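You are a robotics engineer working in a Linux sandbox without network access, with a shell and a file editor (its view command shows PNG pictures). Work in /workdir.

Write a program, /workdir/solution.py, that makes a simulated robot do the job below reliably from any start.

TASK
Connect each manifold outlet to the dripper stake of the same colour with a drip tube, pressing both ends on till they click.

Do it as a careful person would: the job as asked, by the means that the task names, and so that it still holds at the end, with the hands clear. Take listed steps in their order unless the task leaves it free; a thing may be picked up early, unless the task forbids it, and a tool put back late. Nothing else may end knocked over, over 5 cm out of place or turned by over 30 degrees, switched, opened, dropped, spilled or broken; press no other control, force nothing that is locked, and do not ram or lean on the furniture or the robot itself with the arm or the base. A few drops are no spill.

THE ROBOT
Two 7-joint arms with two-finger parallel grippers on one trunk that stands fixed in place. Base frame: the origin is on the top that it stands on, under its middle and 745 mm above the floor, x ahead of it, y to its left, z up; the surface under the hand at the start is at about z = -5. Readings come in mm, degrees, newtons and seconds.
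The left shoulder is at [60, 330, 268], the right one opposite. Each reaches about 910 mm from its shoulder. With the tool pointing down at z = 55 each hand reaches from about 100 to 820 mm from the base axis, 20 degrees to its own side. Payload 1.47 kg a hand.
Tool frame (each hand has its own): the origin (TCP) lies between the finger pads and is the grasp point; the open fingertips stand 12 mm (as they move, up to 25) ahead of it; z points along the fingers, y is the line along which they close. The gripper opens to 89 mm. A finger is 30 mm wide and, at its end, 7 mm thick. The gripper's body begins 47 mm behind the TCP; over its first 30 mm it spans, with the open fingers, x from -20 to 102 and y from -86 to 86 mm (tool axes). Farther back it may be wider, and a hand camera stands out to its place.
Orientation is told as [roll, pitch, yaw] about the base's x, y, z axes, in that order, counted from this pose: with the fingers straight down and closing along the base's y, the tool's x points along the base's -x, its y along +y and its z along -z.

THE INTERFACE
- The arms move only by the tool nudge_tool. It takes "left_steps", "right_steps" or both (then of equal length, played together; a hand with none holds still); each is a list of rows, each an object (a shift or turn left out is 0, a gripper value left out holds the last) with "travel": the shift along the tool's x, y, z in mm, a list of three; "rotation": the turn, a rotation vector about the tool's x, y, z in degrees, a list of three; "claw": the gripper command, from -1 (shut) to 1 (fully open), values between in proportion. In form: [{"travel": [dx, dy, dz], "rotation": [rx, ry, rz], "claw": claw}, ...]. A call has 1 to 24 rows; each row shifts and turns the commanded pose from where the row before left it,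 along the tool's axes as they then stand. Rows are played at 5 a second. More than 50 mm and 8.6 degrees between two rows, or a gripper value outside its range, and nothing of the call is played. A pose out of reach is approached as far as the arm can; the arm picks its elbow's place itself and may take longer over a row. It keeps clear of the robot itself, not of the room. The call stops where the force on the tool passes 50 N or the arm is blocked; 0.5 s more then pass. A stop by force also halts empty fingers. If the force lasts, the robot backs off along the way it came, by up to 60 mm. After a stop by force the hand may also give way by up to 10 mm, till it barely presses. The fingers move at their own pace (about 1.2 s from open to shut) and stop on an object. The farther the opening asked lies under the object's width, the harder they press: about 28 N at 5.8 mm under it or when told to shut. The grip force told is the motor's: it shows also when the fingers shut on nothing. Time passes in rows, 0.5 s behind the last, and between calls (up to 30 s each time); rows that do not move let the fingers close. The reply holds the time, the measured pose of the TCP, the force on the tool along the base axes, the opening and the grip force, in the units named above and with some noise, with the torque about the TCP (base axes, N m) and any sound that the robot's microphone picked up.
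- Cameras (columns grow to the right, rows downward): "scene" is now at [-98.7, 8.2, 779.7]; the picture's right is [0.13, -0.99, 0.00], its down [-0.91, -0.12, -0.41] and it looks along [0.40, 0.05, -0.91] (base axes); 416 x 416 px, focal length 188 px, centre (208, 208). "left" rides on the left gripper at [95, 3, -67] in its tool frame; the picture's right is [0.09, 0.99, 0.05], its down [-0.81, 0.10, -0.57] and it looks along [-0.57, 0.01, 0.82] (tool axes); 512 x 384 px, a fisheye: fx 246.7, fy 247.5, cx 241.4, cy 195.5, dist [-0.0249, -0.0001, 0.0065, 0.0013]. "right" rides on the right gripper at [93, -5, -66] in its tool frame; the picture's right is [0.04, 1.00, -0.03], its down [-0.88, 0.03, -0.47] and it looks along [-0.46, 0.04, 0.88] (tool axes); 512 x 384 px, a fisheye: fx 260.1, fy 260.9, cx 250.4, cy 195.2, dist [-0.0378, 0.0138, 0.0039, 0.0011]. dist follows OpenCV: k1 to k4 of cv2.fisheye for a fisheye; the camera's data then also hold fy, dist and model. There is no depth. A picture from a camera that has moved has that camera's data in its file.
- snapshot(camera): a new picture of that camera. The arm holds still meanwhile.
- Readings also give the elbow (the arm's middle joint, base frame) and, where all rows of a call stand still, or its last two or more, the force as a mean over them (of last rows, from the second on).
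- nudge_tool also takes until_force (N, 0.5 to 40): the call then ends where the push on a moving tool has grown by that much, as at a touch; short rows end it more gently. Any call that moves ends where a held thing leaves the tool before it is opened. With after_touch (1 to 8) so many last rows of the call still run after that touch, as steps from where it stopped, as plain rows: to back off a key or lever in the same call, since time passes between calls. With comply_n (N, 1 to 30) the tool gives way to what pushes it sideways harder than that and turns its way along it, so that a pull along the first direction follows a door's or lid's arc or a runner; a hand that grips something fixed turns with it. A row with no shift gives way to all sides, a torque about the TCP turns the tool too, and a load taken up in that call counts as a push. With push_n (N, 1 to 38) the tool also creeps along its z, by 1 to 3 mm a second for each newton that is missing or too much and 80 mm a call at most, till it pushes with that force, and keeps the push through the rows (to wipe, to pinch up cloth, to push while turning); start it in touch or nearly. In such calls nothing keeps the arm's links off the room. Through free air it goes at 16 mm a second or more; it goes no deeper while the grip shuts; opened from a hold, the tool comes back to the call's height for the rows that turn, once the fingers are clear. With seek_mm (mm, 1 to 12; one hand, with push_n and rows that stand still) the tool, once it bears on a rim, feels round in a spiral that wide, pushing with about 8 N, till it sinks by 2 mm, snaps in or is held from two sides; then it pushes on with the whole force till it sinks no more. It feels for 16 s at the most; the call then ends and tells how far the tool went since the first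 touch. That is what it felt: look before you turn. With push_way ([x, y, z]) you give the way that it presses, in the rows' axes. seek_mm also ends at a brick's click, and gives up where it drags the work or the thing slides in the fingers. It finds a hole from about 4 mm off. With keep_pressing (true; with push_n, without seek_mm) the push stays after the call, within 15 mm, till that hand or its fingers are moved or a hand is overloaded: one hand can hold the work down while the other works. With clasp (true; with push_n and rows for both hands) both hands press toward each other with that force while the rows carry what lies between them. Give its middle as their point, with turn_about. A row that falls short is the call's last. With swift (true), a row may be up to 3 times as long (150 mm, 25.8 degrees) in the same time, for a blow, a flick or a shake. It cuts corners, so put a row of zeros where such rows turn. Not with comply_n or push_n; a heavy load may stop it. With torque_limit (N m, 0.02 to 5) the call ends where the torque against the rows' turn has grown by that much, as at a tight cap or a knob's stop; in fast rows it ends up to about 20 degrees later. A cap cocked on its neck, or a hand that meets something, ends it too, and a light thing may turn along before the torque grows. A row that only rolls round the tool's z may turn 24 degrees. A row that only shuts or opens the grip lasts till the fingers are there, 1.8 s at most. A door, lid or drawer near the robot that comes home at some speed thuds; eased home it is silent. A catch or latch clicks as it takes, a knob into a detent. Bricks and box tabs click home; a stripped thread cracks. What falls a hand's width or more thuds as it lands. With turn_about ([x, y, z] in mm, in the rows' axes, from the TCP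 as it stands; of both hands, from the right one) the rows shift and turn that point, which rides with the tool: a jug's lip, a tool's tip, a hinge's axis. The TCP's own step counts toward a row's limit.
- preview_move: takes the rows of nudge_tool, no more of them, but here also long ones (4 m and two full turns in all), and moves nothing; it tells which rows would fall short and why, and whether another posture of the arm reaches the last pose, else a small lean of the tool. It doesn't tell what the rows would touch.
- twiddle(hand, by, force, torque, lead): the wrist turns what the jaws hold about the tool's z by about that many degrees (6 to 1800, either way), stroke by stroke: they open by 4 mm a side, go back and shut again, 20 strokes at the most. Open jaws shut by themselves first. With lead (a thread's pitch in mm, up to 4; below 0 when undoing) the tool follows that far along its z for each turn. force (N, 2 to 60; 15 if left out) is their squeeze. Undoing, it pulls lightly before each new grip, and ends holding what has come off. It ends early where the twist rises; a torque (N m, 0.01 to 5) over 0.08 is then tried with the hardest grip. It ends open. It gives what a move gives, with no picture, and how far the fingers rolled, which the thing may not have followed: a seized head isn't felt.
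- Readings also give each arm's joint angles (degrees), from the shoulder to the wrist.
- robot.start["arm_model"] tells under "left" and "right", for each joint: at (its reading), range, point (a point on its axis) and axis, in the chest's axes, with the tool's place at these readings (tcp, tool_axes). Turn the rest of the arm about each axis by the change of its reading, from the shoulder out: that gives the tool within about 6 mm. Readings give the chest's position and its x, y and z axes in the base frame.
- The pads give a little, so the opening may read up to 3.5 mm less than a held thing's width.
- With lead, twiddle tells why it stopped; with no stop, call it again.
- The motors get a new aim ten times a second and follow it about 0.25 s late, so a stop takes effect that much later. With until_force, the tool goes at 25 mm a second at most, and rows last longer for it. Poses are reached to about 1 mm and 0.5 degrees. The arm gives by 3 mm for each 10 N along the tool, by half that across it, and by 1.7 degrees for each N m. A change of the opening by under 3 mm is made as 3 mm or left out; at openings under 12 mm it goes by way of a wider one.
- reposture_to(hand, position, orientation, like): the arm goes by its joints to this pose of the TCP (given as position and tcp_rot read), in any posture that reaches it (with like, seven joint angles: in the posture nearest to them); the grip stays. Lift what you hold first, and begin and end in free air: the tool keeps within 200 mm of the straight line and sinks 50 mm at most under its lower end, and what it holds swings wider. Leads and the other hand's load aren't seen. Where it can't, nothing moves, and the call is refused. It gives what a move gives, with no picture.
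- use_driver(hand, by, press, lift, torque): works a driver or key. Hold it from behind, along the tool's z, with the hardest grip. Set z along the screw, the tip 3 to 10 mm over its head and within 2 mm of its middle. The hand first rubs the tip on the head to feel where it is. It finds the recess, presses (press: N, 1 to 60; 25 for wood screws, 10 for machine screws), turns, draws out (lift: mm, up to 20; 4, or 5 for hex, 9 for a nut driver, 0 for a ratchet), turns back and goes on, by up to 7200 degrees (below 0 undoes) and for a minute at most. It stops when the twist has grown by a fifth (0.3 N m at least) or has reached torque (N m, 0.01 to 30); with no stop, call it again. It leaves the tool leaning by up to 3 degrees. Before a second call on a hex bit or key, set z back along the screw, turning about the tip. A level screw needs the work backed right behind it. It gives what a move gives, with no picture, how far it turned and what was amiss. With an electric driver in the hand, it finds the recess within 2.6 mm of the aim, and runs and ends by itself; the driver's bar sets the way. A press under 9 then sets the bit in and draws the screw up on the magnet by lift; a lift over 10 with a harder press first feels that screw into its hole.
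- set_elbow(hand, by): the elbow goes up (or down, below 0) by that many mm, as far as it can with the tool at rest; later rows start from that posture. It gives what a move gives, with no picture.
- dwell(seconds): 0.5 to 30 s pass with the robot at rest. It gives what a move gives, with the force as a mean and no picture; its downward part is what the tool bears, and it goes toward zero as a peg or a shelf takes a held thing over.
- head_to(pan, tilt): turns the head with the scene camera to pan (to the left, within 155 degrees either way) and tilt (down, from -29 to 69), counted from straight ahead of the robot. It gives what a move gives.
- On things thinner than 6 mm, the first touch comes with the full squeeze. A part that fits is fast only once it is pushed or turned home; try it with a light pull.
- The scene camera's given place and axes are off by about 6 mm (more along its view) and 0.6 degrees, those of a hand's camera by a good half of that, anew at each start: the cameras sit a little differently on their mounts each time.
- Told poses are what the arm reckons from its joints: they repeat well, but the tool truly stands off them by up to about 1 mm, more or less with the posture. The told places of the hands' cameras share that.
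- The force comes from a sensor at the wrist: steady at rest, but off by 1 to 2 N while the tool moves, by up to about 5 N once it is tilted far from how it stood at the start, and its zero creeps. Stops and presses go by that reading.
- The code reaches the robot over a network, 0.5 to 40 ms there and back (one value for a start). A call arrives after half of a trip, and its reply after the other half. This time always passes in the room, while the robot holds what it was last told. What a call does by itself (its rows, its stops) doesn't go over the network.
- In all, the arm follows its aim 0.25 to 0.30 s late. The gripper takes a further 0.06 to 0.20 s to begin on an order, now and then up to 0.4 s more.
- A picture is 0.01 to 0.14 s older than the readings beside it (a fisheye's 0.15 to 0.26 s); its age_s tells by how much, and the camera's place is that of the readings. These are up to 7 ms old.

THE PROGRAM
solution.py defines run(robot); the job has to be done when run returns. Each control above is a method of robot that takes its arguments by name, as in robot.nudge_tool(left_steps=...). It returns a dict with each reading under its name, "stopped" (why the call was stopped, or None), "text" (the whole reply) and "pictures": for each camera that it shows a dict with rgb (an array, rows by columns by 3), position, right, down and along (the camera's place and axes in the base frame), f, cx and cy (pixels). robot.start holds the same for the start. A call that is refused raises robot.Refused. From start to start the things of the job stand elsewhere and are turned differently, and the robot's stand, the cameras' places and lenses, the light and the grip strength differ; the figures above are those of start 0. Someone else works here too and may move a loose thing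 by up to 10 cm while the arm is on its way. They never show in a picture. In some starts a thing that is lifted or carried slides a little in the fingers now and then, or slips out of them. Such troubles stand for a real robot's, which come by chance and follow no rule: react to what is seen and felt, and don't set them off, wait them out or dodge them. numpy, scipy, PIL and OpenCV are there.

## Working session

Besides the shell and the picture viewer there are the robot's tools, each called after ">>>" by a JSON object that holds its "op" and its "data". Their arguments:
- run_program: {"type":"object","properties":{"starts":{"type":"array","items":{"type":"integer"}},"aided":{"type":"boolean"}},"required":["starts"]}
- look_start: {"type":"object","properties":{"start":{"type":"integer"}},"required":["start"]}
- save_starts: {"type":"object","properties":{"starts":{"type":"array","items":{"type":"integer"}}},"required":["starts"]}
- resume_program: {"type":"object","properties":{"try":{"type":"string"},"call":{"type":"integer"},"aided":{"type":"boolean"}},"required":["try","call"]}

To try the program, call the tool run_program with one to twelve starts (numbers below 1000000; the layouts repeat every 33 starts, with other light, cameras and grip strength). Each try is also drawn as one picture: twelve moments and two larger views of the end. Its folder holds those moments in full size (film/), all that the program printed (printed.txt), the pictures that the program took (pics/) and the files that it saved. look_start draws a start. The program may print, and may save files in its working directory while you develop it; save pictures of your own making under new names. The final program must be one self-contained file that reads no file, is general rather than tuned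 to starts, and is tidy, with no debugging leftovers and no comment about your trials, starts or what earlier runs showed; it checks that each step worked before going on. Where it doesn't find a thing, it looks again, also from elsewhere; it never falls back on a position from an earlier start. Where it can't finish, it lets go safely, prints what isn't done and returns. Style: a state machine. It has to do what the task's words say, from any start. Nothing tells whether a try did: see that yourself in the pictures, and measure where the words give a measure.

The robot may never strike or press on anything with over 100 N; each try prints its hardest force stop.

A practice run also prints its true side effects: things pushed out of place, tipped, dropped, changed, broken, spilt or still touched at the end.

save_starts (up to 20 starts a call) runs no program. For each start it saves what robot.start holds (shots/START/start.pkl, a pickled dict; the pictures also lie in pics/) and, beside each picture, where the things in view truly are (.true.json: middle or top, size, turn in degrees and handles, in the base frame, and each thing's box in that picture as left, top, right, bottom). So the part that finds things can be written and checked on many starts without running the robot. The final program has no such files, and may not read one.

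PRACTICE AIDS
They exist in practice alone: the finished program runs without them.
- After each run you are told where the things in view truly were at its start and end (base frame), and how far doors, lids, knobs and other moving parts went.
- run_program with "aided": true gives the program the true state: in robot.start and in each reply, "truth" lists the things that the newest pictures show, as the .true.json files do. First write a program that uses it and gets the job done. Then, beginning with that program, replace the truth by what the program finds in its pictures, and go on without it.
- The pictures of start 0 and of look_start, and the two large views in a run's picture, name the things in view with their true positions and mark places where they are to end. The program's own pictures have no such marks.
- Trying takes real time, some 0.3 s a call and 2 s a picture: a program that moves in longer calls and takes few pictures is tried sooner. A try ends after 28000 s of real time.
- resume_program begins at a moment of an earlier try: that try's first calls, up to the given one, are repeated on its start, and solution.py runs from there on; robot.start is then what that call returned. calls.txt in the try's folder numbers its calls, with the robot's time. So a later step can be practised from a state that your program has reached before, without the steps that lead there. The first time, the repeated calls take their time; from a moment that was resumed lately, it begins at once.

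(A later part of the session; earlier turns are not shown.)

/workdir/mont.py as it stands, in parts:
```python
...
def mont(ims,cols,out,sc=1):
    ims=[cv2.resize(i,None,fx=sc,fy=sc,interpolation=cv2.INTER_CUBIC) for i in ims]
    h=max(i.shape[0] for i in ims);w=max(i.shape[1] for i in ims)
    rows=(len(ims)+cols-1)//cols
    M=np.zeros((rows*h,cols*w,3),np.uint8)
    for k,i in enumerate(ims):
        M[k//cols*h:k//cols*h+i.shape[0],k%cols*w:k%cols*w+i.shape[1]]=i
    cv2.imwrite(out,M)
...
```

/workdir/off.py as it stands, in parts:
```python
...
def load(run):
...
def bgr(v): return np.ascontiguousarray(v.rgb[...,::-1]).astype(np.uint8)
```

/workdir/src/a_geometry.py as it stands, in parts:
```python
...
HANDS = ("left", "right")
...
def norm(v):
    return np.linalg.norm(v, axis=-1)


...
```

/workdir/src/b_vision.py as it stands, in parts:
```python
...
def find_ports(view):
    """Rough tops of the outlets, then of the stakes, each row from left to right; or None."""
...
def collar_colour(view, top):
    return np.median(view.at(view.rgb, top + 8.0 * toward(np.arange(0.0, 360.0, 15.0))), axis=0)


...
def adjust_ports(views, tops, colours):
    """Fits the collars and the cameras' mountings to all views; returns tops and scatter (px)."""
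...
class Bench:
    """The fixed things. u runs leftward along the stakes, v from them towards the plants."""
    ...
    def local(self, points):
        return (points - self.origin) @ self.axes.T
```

```bash
cd /workdir && cat src/d_arms.py && cat e7.py && cat dev.py && cat off.py && cat mont.py && cat last.sh && ls runs shots
```

```text
# ---------------------------------------------------------------- the arms

class Trouble(Exception):
    """A step did not work."""


class Arms:
    """Moves the hands to poses in the base frame and keeps the latest readings."""

    def __init__(self, robot):
        self.robot = robot
        self.readings = robot.start
        self.mounting = {hand: np.zeros(6) for hand in HANDS}

    def pose(self, hand):
        p = np.array(self.readings[hand + "_position"], float)
        R = Rotation.from_euler("xyz", self.readings[hand + "_tcp_rot"], degrees=True).as_matrix()
        R = R @ tool_axes(180.0)
        wound = heading(p - SHOULDER[hand]) + SIDE[hand] * self.joints(hand)[6]
        return Pose(p, R, yaw_and_swing(R, wound)[0])

    def joints(self, hand):
        return np.array(self.readings[hand + "_joint angles"], float)

    def force(self, hand):
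        return np.array(self.readings[hand + "_ft_force"], float)

    def opening(self, hand):
        return self.readings[hand + "_opening"]

    def play(self, rows, **options):
        steps = {hand + "_steps": hand_rows for hand, hand_rows in rows.items()}
        self.readings = self.robot.nudge_tool(**steps, **options)
        return self.readings

    def rows_along(self, paths, step):
        """Rows that take each hand through its poses, the hands keeping pace."""
        legs = {hand: list(zip([self.pose(hand)] + path, path)) for hand, path in paths.items()}
        rows = {hand: [] for hand in paths}
        for together in zip(*legs.values()):
            count = 1 + int(max(max(norm(b.p - a.p) / step, turn_needed(a, b) / 8.4)
                                for a, b in together))
            for hand, (a, b) in zip(legs, together):
                poses = [between(a, b, i / count) for i in range(count + 1)]
                rows[hand] += [row_between(*pair) for pair in zip(poses, poses[1:])]
        return rows

    def move_together(self, paths, step=45.0, opening=None):
        rows = self.rows_along(paths, step)
        if opening is not None:
            for hand_rows in rows.values():
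                hand_rows[0]["claw"] = opening / 44.5 - 1.0
        for i in range(0, max(map(len, rows.values())), 24):
            reply = self.play({hand: hand_rows[i:i + 24] for hand, hand_rows in rows.items()})
            if reply["stopped"]:
                raise Trouble(reply["stopped"])
            if "out of reach" in reply["text"]:
                break
        for hand, path in paths.items():
            now = self.pose(hand)
            if norm(now.p - path[-1].p) > 8.0 or norm(turn_vector(now.R.T @ path[-1].R)) > 5.0:
                raise Trouble(f"the {hand} hand fell short of {np.round(path[-1].p)}")

    def move(self, hand, *path, step=45.0, opening=None):
        self.move_together({hand: list(path)}, step, opening)

    def move_exactly(self, hand, goal, step=12.0):
        self.move(hand, goal, step=step)
        for _ in range(3):
            if norm(self.pose(hand).p - goal.p) < 0.7:
                break
            self.move(hand, goal)

    def set_jaws(self, hand, opening):
        self.play({hand: [{"claw": opening / 44.5 - 1.0}]})

    def rest(self, seconds):
        self.readings = self.robot.dwell(seconds=seconds)

    def reposture(self, hand, goal):
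        """Goes by the joints to a pose, with the elbow up and the wrist unwound."""
        swing = -SIDE[hand] * heading(goal.p - SHOULDER[hand])
        like = [swing, -20.0, 0.0, 120.0, 0.0, 80.0, SIDE[hand] * goal.yaw + swing]
        angles = Rotation.from_matrix(goal.R @ tool_axes(180.0).T).as_euler("xyz", degrees=True)
        self.readings = self.robot.reposture_to(hand=hand, position=goal.p.tolist(),
                                                orientation=angles.tolist(), like=like)

    def look(self, hand):
        picture = self.robot.snapshot(camera=hand)["pictures"][hand]
        return View(picture, self.mounting[hand], self.pose(hand), self.opening(hand))


def run(robot):
    A=Arms(robot); np.set_printoptions(precision=1,suppress=True,linewidth=200)
    for h in sorted(HANDS,key=lambda h:-abs(A.pose(h).p[1])):
        A.reposture(h,tool_pose([400,330*SIDE[h],300],0.))
    for x,y,yaw in [(560,250,0),(300,470,40),(400,330,0)]:
        A.move_together({h:[tool_pose([x,y*SIDE[h],300],yaw*SIDE[h])] for h in HANDS})
        for h in HANDS: A.look(h)
    views={};cols={};tops=None
    for h in HANDS:
        s=SIDE[h]
        A.move(h,tool_pose([280,s*30,300],0)); v=A.look(h); t=find_ports(v)
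        if t is None: print('NOT FOUND'); return
        B=Bench(t); views[h]=[v]; cols[h]=[collar_colour(v,x) for x in t]
        for (u,vv,z),yaw,lean in [((40,-50,210),90,20),((0,-60,200),-90,0),((0,-20,200),-170,15)]:
            A.move(h,tool_pose(B.point(s*u,vv,z),B.yaw+s*yaw,lean)); views[h].append(A.look(h))
        A.move(h,tool_pose([400,s*330,300],0))
    t,e=adjust_ports(views,t,cols); print(e,pair_by_colour(cols))


# ---- development wrapper: records every call
import pickle as _pickle, time as _time
class _Recorder:
    def __init__(s, robot):
        s._r = robot; s.start = robot.start; s.Refused = robot.Refused; s.log = []; s.note = ''
    def __getattr__(s, name):
        f = getattr(s._r, name)
        def call(**k):
            r = f(**k); s.log.append((name, k, r, s.note)); return r
        return call
_run = run
def run(robot):
    rec = _Recorder(robot); t = _time.time()
    try: _run(rec)
    finally:
        _pickle.dump((robot.start, rec.log), open('log.pkl', 'wb')); print('real', round(_time.time() - t), 'cpu', round(_time.process_time()))
import pickle,glob,sys,json
for f in sorted(glob.glob('/workdir/src/*.py')): exec(compile(open(f).read(),f,'exec'))
from mont import mont
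np.set_printoptions(precision=1,suppress=True,linewidth=220)
class Fake:
    def __init__(s,st): s.start=st
def load(run):
    d=glob.glob(f'/workdir/runs/{int(run):03d}_*')[0]
    st,log=pickle.load(open(d+'/log.pkl','rb')); A=Arms(Fake(st)); V=[]
    for i,(n,k,r,note) in enumerate(log):
        if 'left_position' in r: A.readings=r
        if n=='snapshot' and k['camera']!='scene':
            h=k['camera']; v=View(r['pictures'][h],A.mounting[h],A.pose(h),A.opening(h)); v.hand=h; v.truth=r.get('truth'); v.call=i; v.note=note; v.readings=A.readings; V.append(v)
    A.dir=d; A.log=log
    return A,V
def bgr(v): return np.ascontiguousarray(v.rgb[...,::-1]).astype(np.uint8)
import sys,cv2,numpy as np
def mont(ims,cols,out,sc=1):
    ims=[cv2.resize(i,None,fx=sc,fy=sc,interpolation=cv2.INTER_CUBIC) for i in ims]
    h=max(i.shape[0] for i in ims);w=max(i.shape[1] for i in ims)
    rows=(len(ims)+cols-1)//cols
    M=np.zeros((rows*h,cols*w,3),np.uint8)
    for k,i in enumerate(ims):
        M[k//cols*h:k//cols*h+i.shape[0],k%cols*w:k%cols*w+i.shape[1]]=i
    cv2.imwrite(out,M)
if __name__=='__main__':
    out,cols,sc=sys.argv[1],int(sys.argv[2]),float(sys.argv[3])
    ims=[]
    for f in sys.argv[4:]:
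        i=cv2.imread(f); cv2.putText(i,f.split('/')[-1][:-4],(5,14),0,0.45,(0,255,255),1); ims.append(i)
    mont(ims,cols,out,sc)
#!/bin/bash
# montage of the program's own pictures in the newest run
D=${4:-$(ls -d runs/* | tail -1)}; F=($(ls $D/pics/*.png | grep -v '/000_')); python3 mont.py v/a.png ${1:-3} ${2:-1} ${F[@]: -${3:-${#F[@]}}}
runs:
002_start1
003_start0
004_start0
005_start0
006_start0
007_start0
008_start0
009_start0
010_start0
011_start0
012_start0
013_start2
014_start0
014_start1
014_start10
014_start13
014_start15
014_start16
014_start19
014_start2
014_start3
014_start5
014_start6
014_start7

shots:
0
1
10
11
12
13
14
15
16
17
18
19
2
3
4
5
6
7
8
9
```

```bash
cd /workdir && python3 - <<'E'
import re
s=open('off.py').read()
s=s.replace("def load(run):\n    d=glob.glob(f'/workdir/runs/{int(run):03d}_*')[0]","def load(run,start=None):\n    d=glob.glob(f'/workdir/runs/{int(run):03d}_'+('*' if start is None else f'start{start}'))[0]")
open('off.py','w').write(s)
E
python3 - <<'E'
exec(open('/workdir/off.py').read())
A,V=load(14,10)
print(len(V)); 
for t in V[6].truth[:6]: print(t)
mont([bgr(v) for v in V],4,'/workdir/v/a.png',0.9)
E
nproc; free -g
```

```text
14
{'name': 'drip tube', 'centre': [169.0, 11.0, -5.0], 'corners': [[184.0, 67.0, -6.0], [152.0, 66.0, -6.0], [126.0, -57.0, 0.0], [212.0, -55.0, 0.0]], 'top_z': 0.0}
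{'name': 'tube connector', 'centre': [122.0, -73.0, 0.0], 'size': [16.0, 16.0, 36.0], 'yaw': -13.0, 'tilt': 90, 'foot_top_z': [-8.0, 8.0]}
{'name': 'tube connector', 'centre': [216.0, -71.0, 0.0], 'size': [16.0, 16.0, 36.0], 'yaw': -170.0, 'tilt': 90, 'foot_top_z': [-8.0, 8.0]}
{'name': 'drip tube', 'centre': [237.0, 151.0, -5.0], 'corners': [[227.0, 208.0, -6.0], [199.0, 194.0, -6.0], [226.0, 71.0, 0.0], [302.0, 108.0, 0.0]], 'top_z': 0.0}
{'name': 'tube connector', 'centre': [229.0, 55.0, 0.0], 'size': [16.0, 16.0, 36.0], 'yaw': 11.0, 'tilt': 90, 'foot_top_z': [-8.0, 8.0]}
{'name': 'tube connector', 'centre': [310.0, 95.0, 0.0], 'size': [16.0, 16.0, 36.0], 'yaw': -149.0, 'tilt': 90, 'foot_top_z': [-8.0, 8.0]}
2
               total        used        free      shared  buff/cache   available
Mem:               3           0           3           0           0           3
Swap:              0           0           0
```

View /workdir/v/a.png

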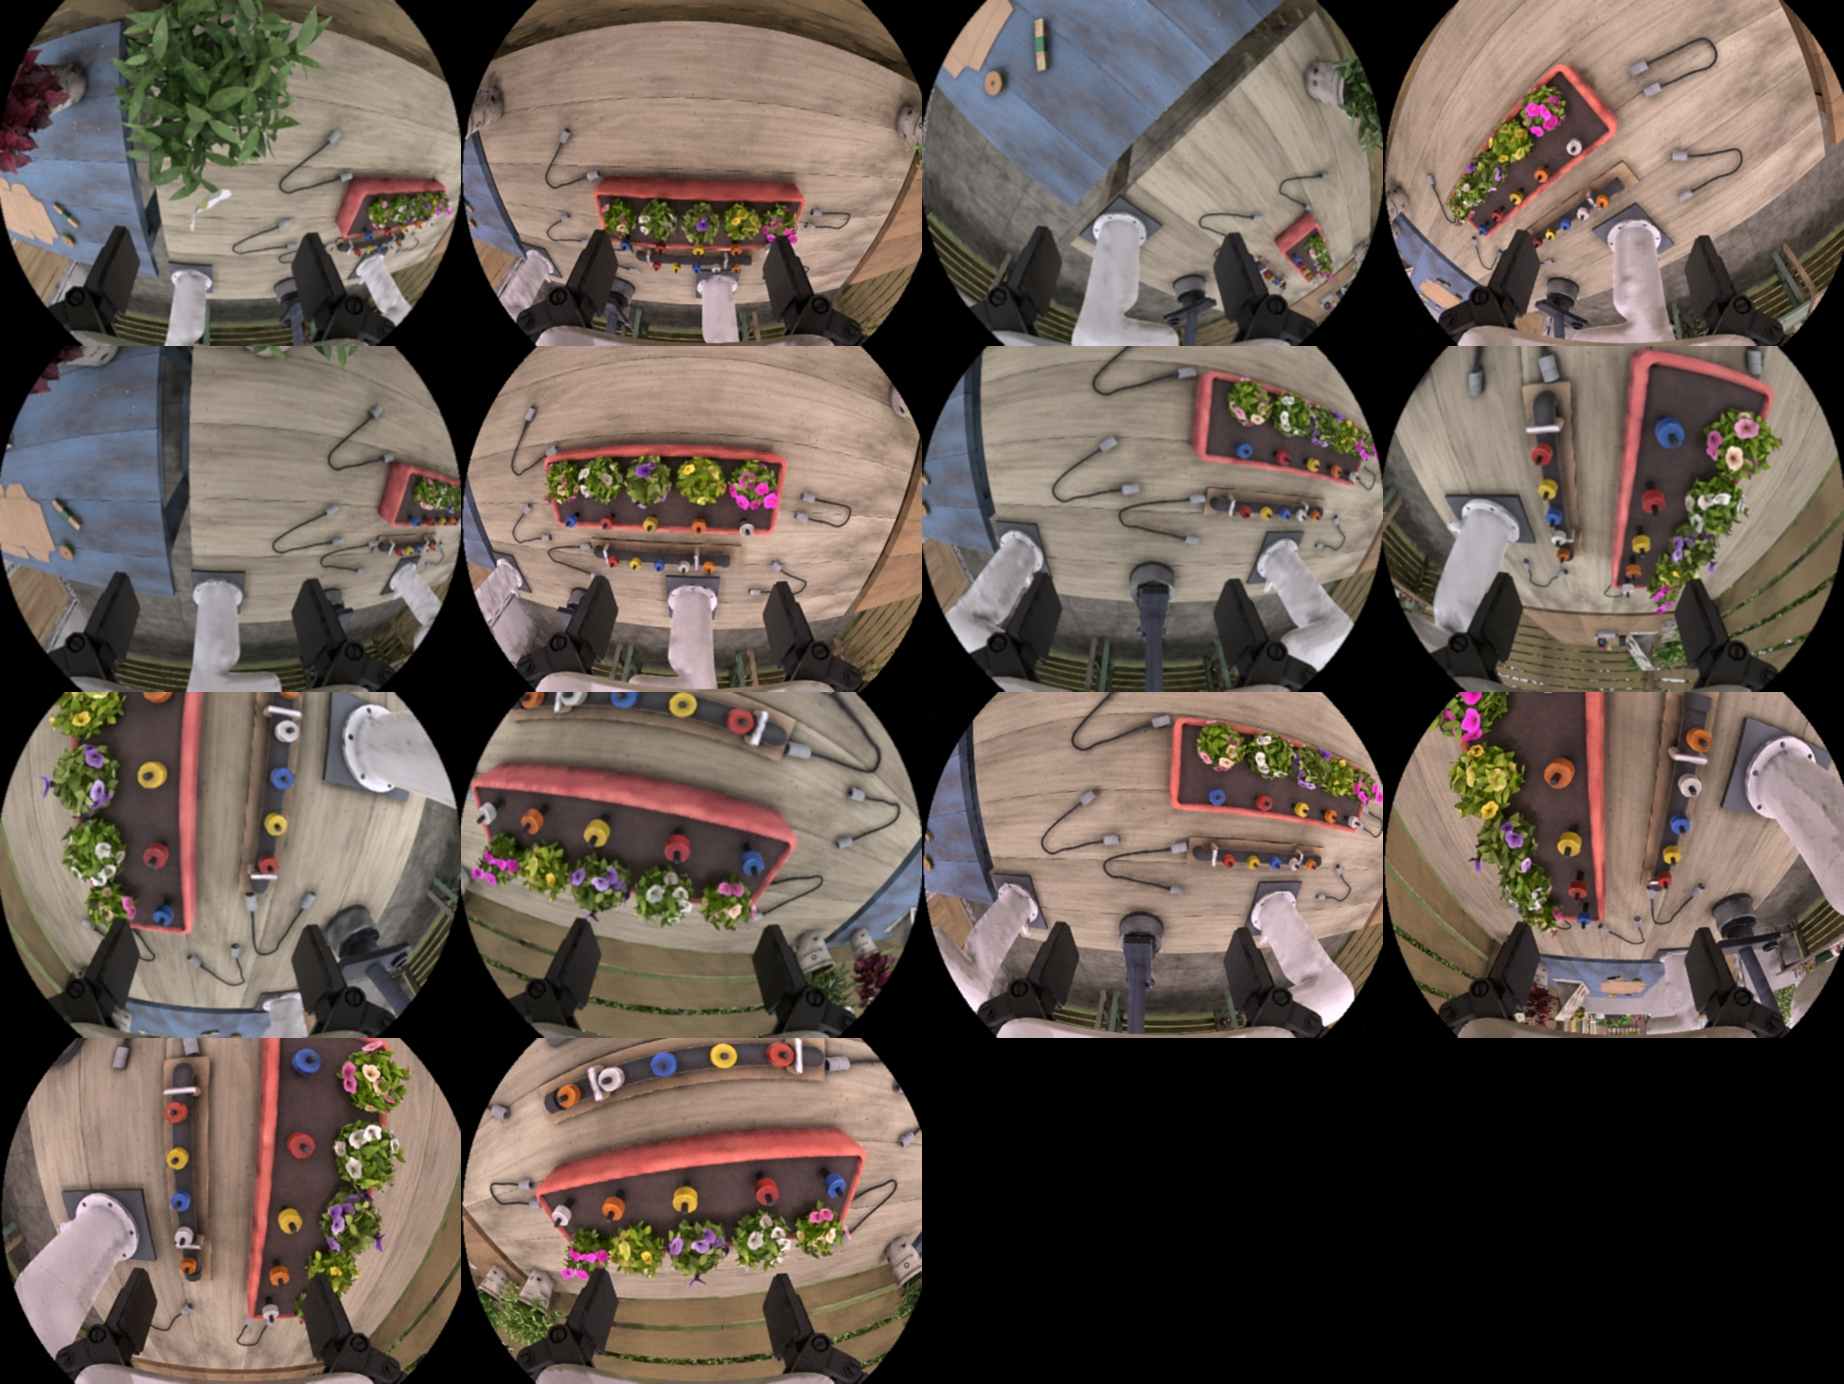

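```bash
cd /workdir && cat > t2.py <<'E'
exec(open('/workdir/off.py').read())
import time
out={}
for st in [0,1,2,3,5,6,7,10,13,15,16,19]:
    A,V=load(14,st)
    views={'left':V[6:10],'right':V[10:14]}
    t0=time.time()
    T={h:find_ports(views[h][0]) for h in HANDS}
    cols={h:[collar_colour(views[h][0],x) for x in T[h]] for h in HANDS}
    t,e=adjust_ports(views,T['right'],cols); B=Bench(t)
    tr={}
    for v in V:
        for x in v.truth or []:
            tr[(x['name'],)+tuple(np.round(np.array(x['centre'])/4))]=x
    cz=[x['foot_top_z'][0] for x in tr.values() if x['name']=='tube connector']
    print(st,'o',B.origin,round(B.yaw),'ztrue',np.median(cz),'dT',norm(T['left']-T['right']).max().round(),'hs',(t[5:,2]-B.z),'ho',t[:5,2]-B.z,'v',B.local(t[:5]).mean(0)[:2],round(time.time()-t0,1))
    print('    ',[(x['name'][:12],B.local(np.array(x['centre'])).round().tolist(),x.get('size')) for x in tr.values() if 'tube' not in x['name'] and abs(B.local(np.array(x['centre']))[0])<700][:5])
    out[st]=(t,{h:A.mounting[h].copy() for h in HANDS})
pickle.dump(out,open('cal14.pkl','wb'))
E
python3 t2.py
```

```text
0 o [343.9  49.3  -4.1] -3 ztrue -5.0 dT 9.0 hs [97.4 97.2 97.  96.9 97.2] ho [55.7 56.2 56.  56.3 55.9] v [  -0.2 -116.9] 2.1
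     [('lobelia plan', [-530.0, 304.0, 119.0], [178.0, 192.0, 231.0]), ('lobelia nurs', [-528.0, 306.0, 60.0], [107.0, 107.0, 122.0]), ('white daisy ', [526.0, 296.0, 158.0], [176.0, 191.0, 281.0])]
1 o [371.5 -70.6  -3.9] 14 ztrue -4.0 dT 11.0 hs [95.4 96.2 96.5 96.6 95.9] ho [55.8 55.9 55.6 56.3 56.4] v [   0.  -116.8] 2.1
     [('white daisy ', [522.0, 303.0, 159.0], [176.0, 191.0, 281.0]), ('white daisy ', [528.0, 306.0, 61.0], [107.0, 107.0, 122.0])]
2 o [298.4  30.4  -7.8] -8 ztrue -8.0 dT 6.0 hs [97.4 96.9 96.5 96.3 96.2] ho [56.2 56.2 56.  55.6 55.9] v [   0.3 -117.9] 2.0
     [('white daisy ', [523.0, 302.0, 159.0], [176.0, 191.0, 281.0]), ('lobelia plan', [-534.0, 300.0, 120.0], [178.0, 192.0, 231.0]), ('lobelia nurs', [-532.0, 301.0, 61.0], [107.0, 107.0, 122.0]), ('white daisy ', [528.0, 304.0, 61.0], [107.0, 107.0, 122.0])]
3 o [331.1 -89.1  -4.7] -2 ztrue -5.0 dT 7.0 hs [96.4 96.8 96.9 97.2 97.6] ho [55.6 56.  55.7 56.1 56.6] v [  -0.3 -116.9] 2.0
     [('white daisy ', [520.0, 305.0, 160.0], [176.0, 191.0, 281.0]), ('lobelia plan', [-535.0, 296.0, 120.0], [178.0, 192.0, 231.0]), ('lobelia nurs', [-533.0, 298.0, 62.0], [107.0, 107.0, 122.0]), ('white daisy ', [526.0, 307.0, 62.0], [107.0, 107.0, 122.0])]
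5 o [367.8 -31.6  -5.1] 2 ztrue -3.0 dT 6.0 hs [97.2 96.9 96.9 97.1 96.7] ho [56.  56.1 55.8 56.  56.1] v [   0.3 -118.2] 1.8
     [('white daisy ', [525.0, 300.0, 161.0], [176.0, 191.0, 281.0]), ('lobelia plan', [-531.0, 301.0, 122.0], [178.0, 192.0, 231.0]), ('lobelia nurs', [-530.0, 303.0, 63.0], [107.0, 107.0, 122.0]), ('white daisy ', [531.0, 302.0, 63.0], [107.0, 107.0, 122.0])]
6 o [350.1 119.5  -2.7] -5 ztrue -1.0 dT 16.0 hs [96.6 96.3 95.9 95.9 96.5] ho [55.5 55.8 55.5 56.1 57.1] v [   0.3 -117.8] 2.0
     [('lobelia plan', [-532.0, 302.0, 122.0], [178.0, 192.0, 231.0]), ('lobelia nurs', [-530.0, 303.0, 63.0], [107.0, 107.0, 122.0])]
7 o [364.3 -85.2  -7.8] 11 ztrue -8.0 dT 5.0 hs [96.7 96.6 96.7 96.6 97.6] ho [55.7 56.  56.2 56.  56.1] v [  -0.3 -118.5] 2.1
     [('white daisy ', [523.0, 301.0, 159.0], [176.0, 191.0, 281.0]), ('white daisy ', [529.0, 303.0, 61.0], [107.0, 107.0, 122.0])]
10 o [ 327.8 -257.5   -6.5] -1 ztrue -8.0 dT 64.0 hs [ 91.7  90.9  91.1  91.3 105.1] ho [49.6 61.  49.9 59.9 59.5] v [   1.5 -113.7] 2.1
     [('white daisy ', [522.0, 296.0, 157.0], [176.0, 191.0, 281.0]), ('white daisy ', [528.0, 297.0, 59.0], [107.0, 107.0, 122.0])]
13 o [348.6 103.8  -5. ] -6 ztrue -6.0 dT 21.0 hs [97.3 98.6 96.  95.9 95.3] ho [56.  56.2 56.1 55.8 55.9] v [  -1.6 -111.7] 2.1
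     [('lobelia plan', [-547.0, 287.0, 119.0], [178.0, 192.0, 231.0]), ('lobelia nurs', [-545.0, 288.0, 60.0], [107.0, 107.0, 122.0])]
15 o [326.5 -75.5   2.2] 9 ztrue -3.0 dT 6.0 hs [97.2 97.7 97.7 97.5 97.3] ho [55.8 56.4 56.3 55.9 55.6] v [  -0.1 -117.8] 1.8
     [('white daisy ', [523.0, 301.0, 154.0], [176.0, 191.0, 281.0]), ('lobelia plan', [-533.0, 299.0, 115.0], [178.0, 192.0, 231.0]), ('white daisy ', [529.0, 304.0, 56.0], [107.0, 107.0, 122.0])]
16 o [ 345.  -157.5    0.4] -6 ztrue -1.0 dT 7.0 hs [97.  97.4 97.3 97.5 97.5] ho [55.7 55.9 55.8 56.4 56.2] v [  -0.2 -117.8] 1.9
     [('white daisy ', [523.0, 302.0, 159.0], [176.0, 191.0, 281.0]), ('lobelia plan', [-533.0, 299.0, 119.0], [178.0, 192.0, 231.0]), ('white daisy ', [530.0, 303.0, 60.0], [107.0, 107.0, 122.0])]
19 o [ 373.  -105.6   -1.5] 0 ztrue -3.0 dT 8.0 hs [94.8 95.4 95.6 96.  94.7] ho [55.9 55.9 55.9 55.8 56.4] v [   0.1 -117.8] 2.0
     [('white daisy ', [524.0, 300.0, 158.0], [176.0, 191.0, 281.0]), ('white daisy ', [530.0, 302.0, 60.0], [107.0, 107.0, 122.0])]
```

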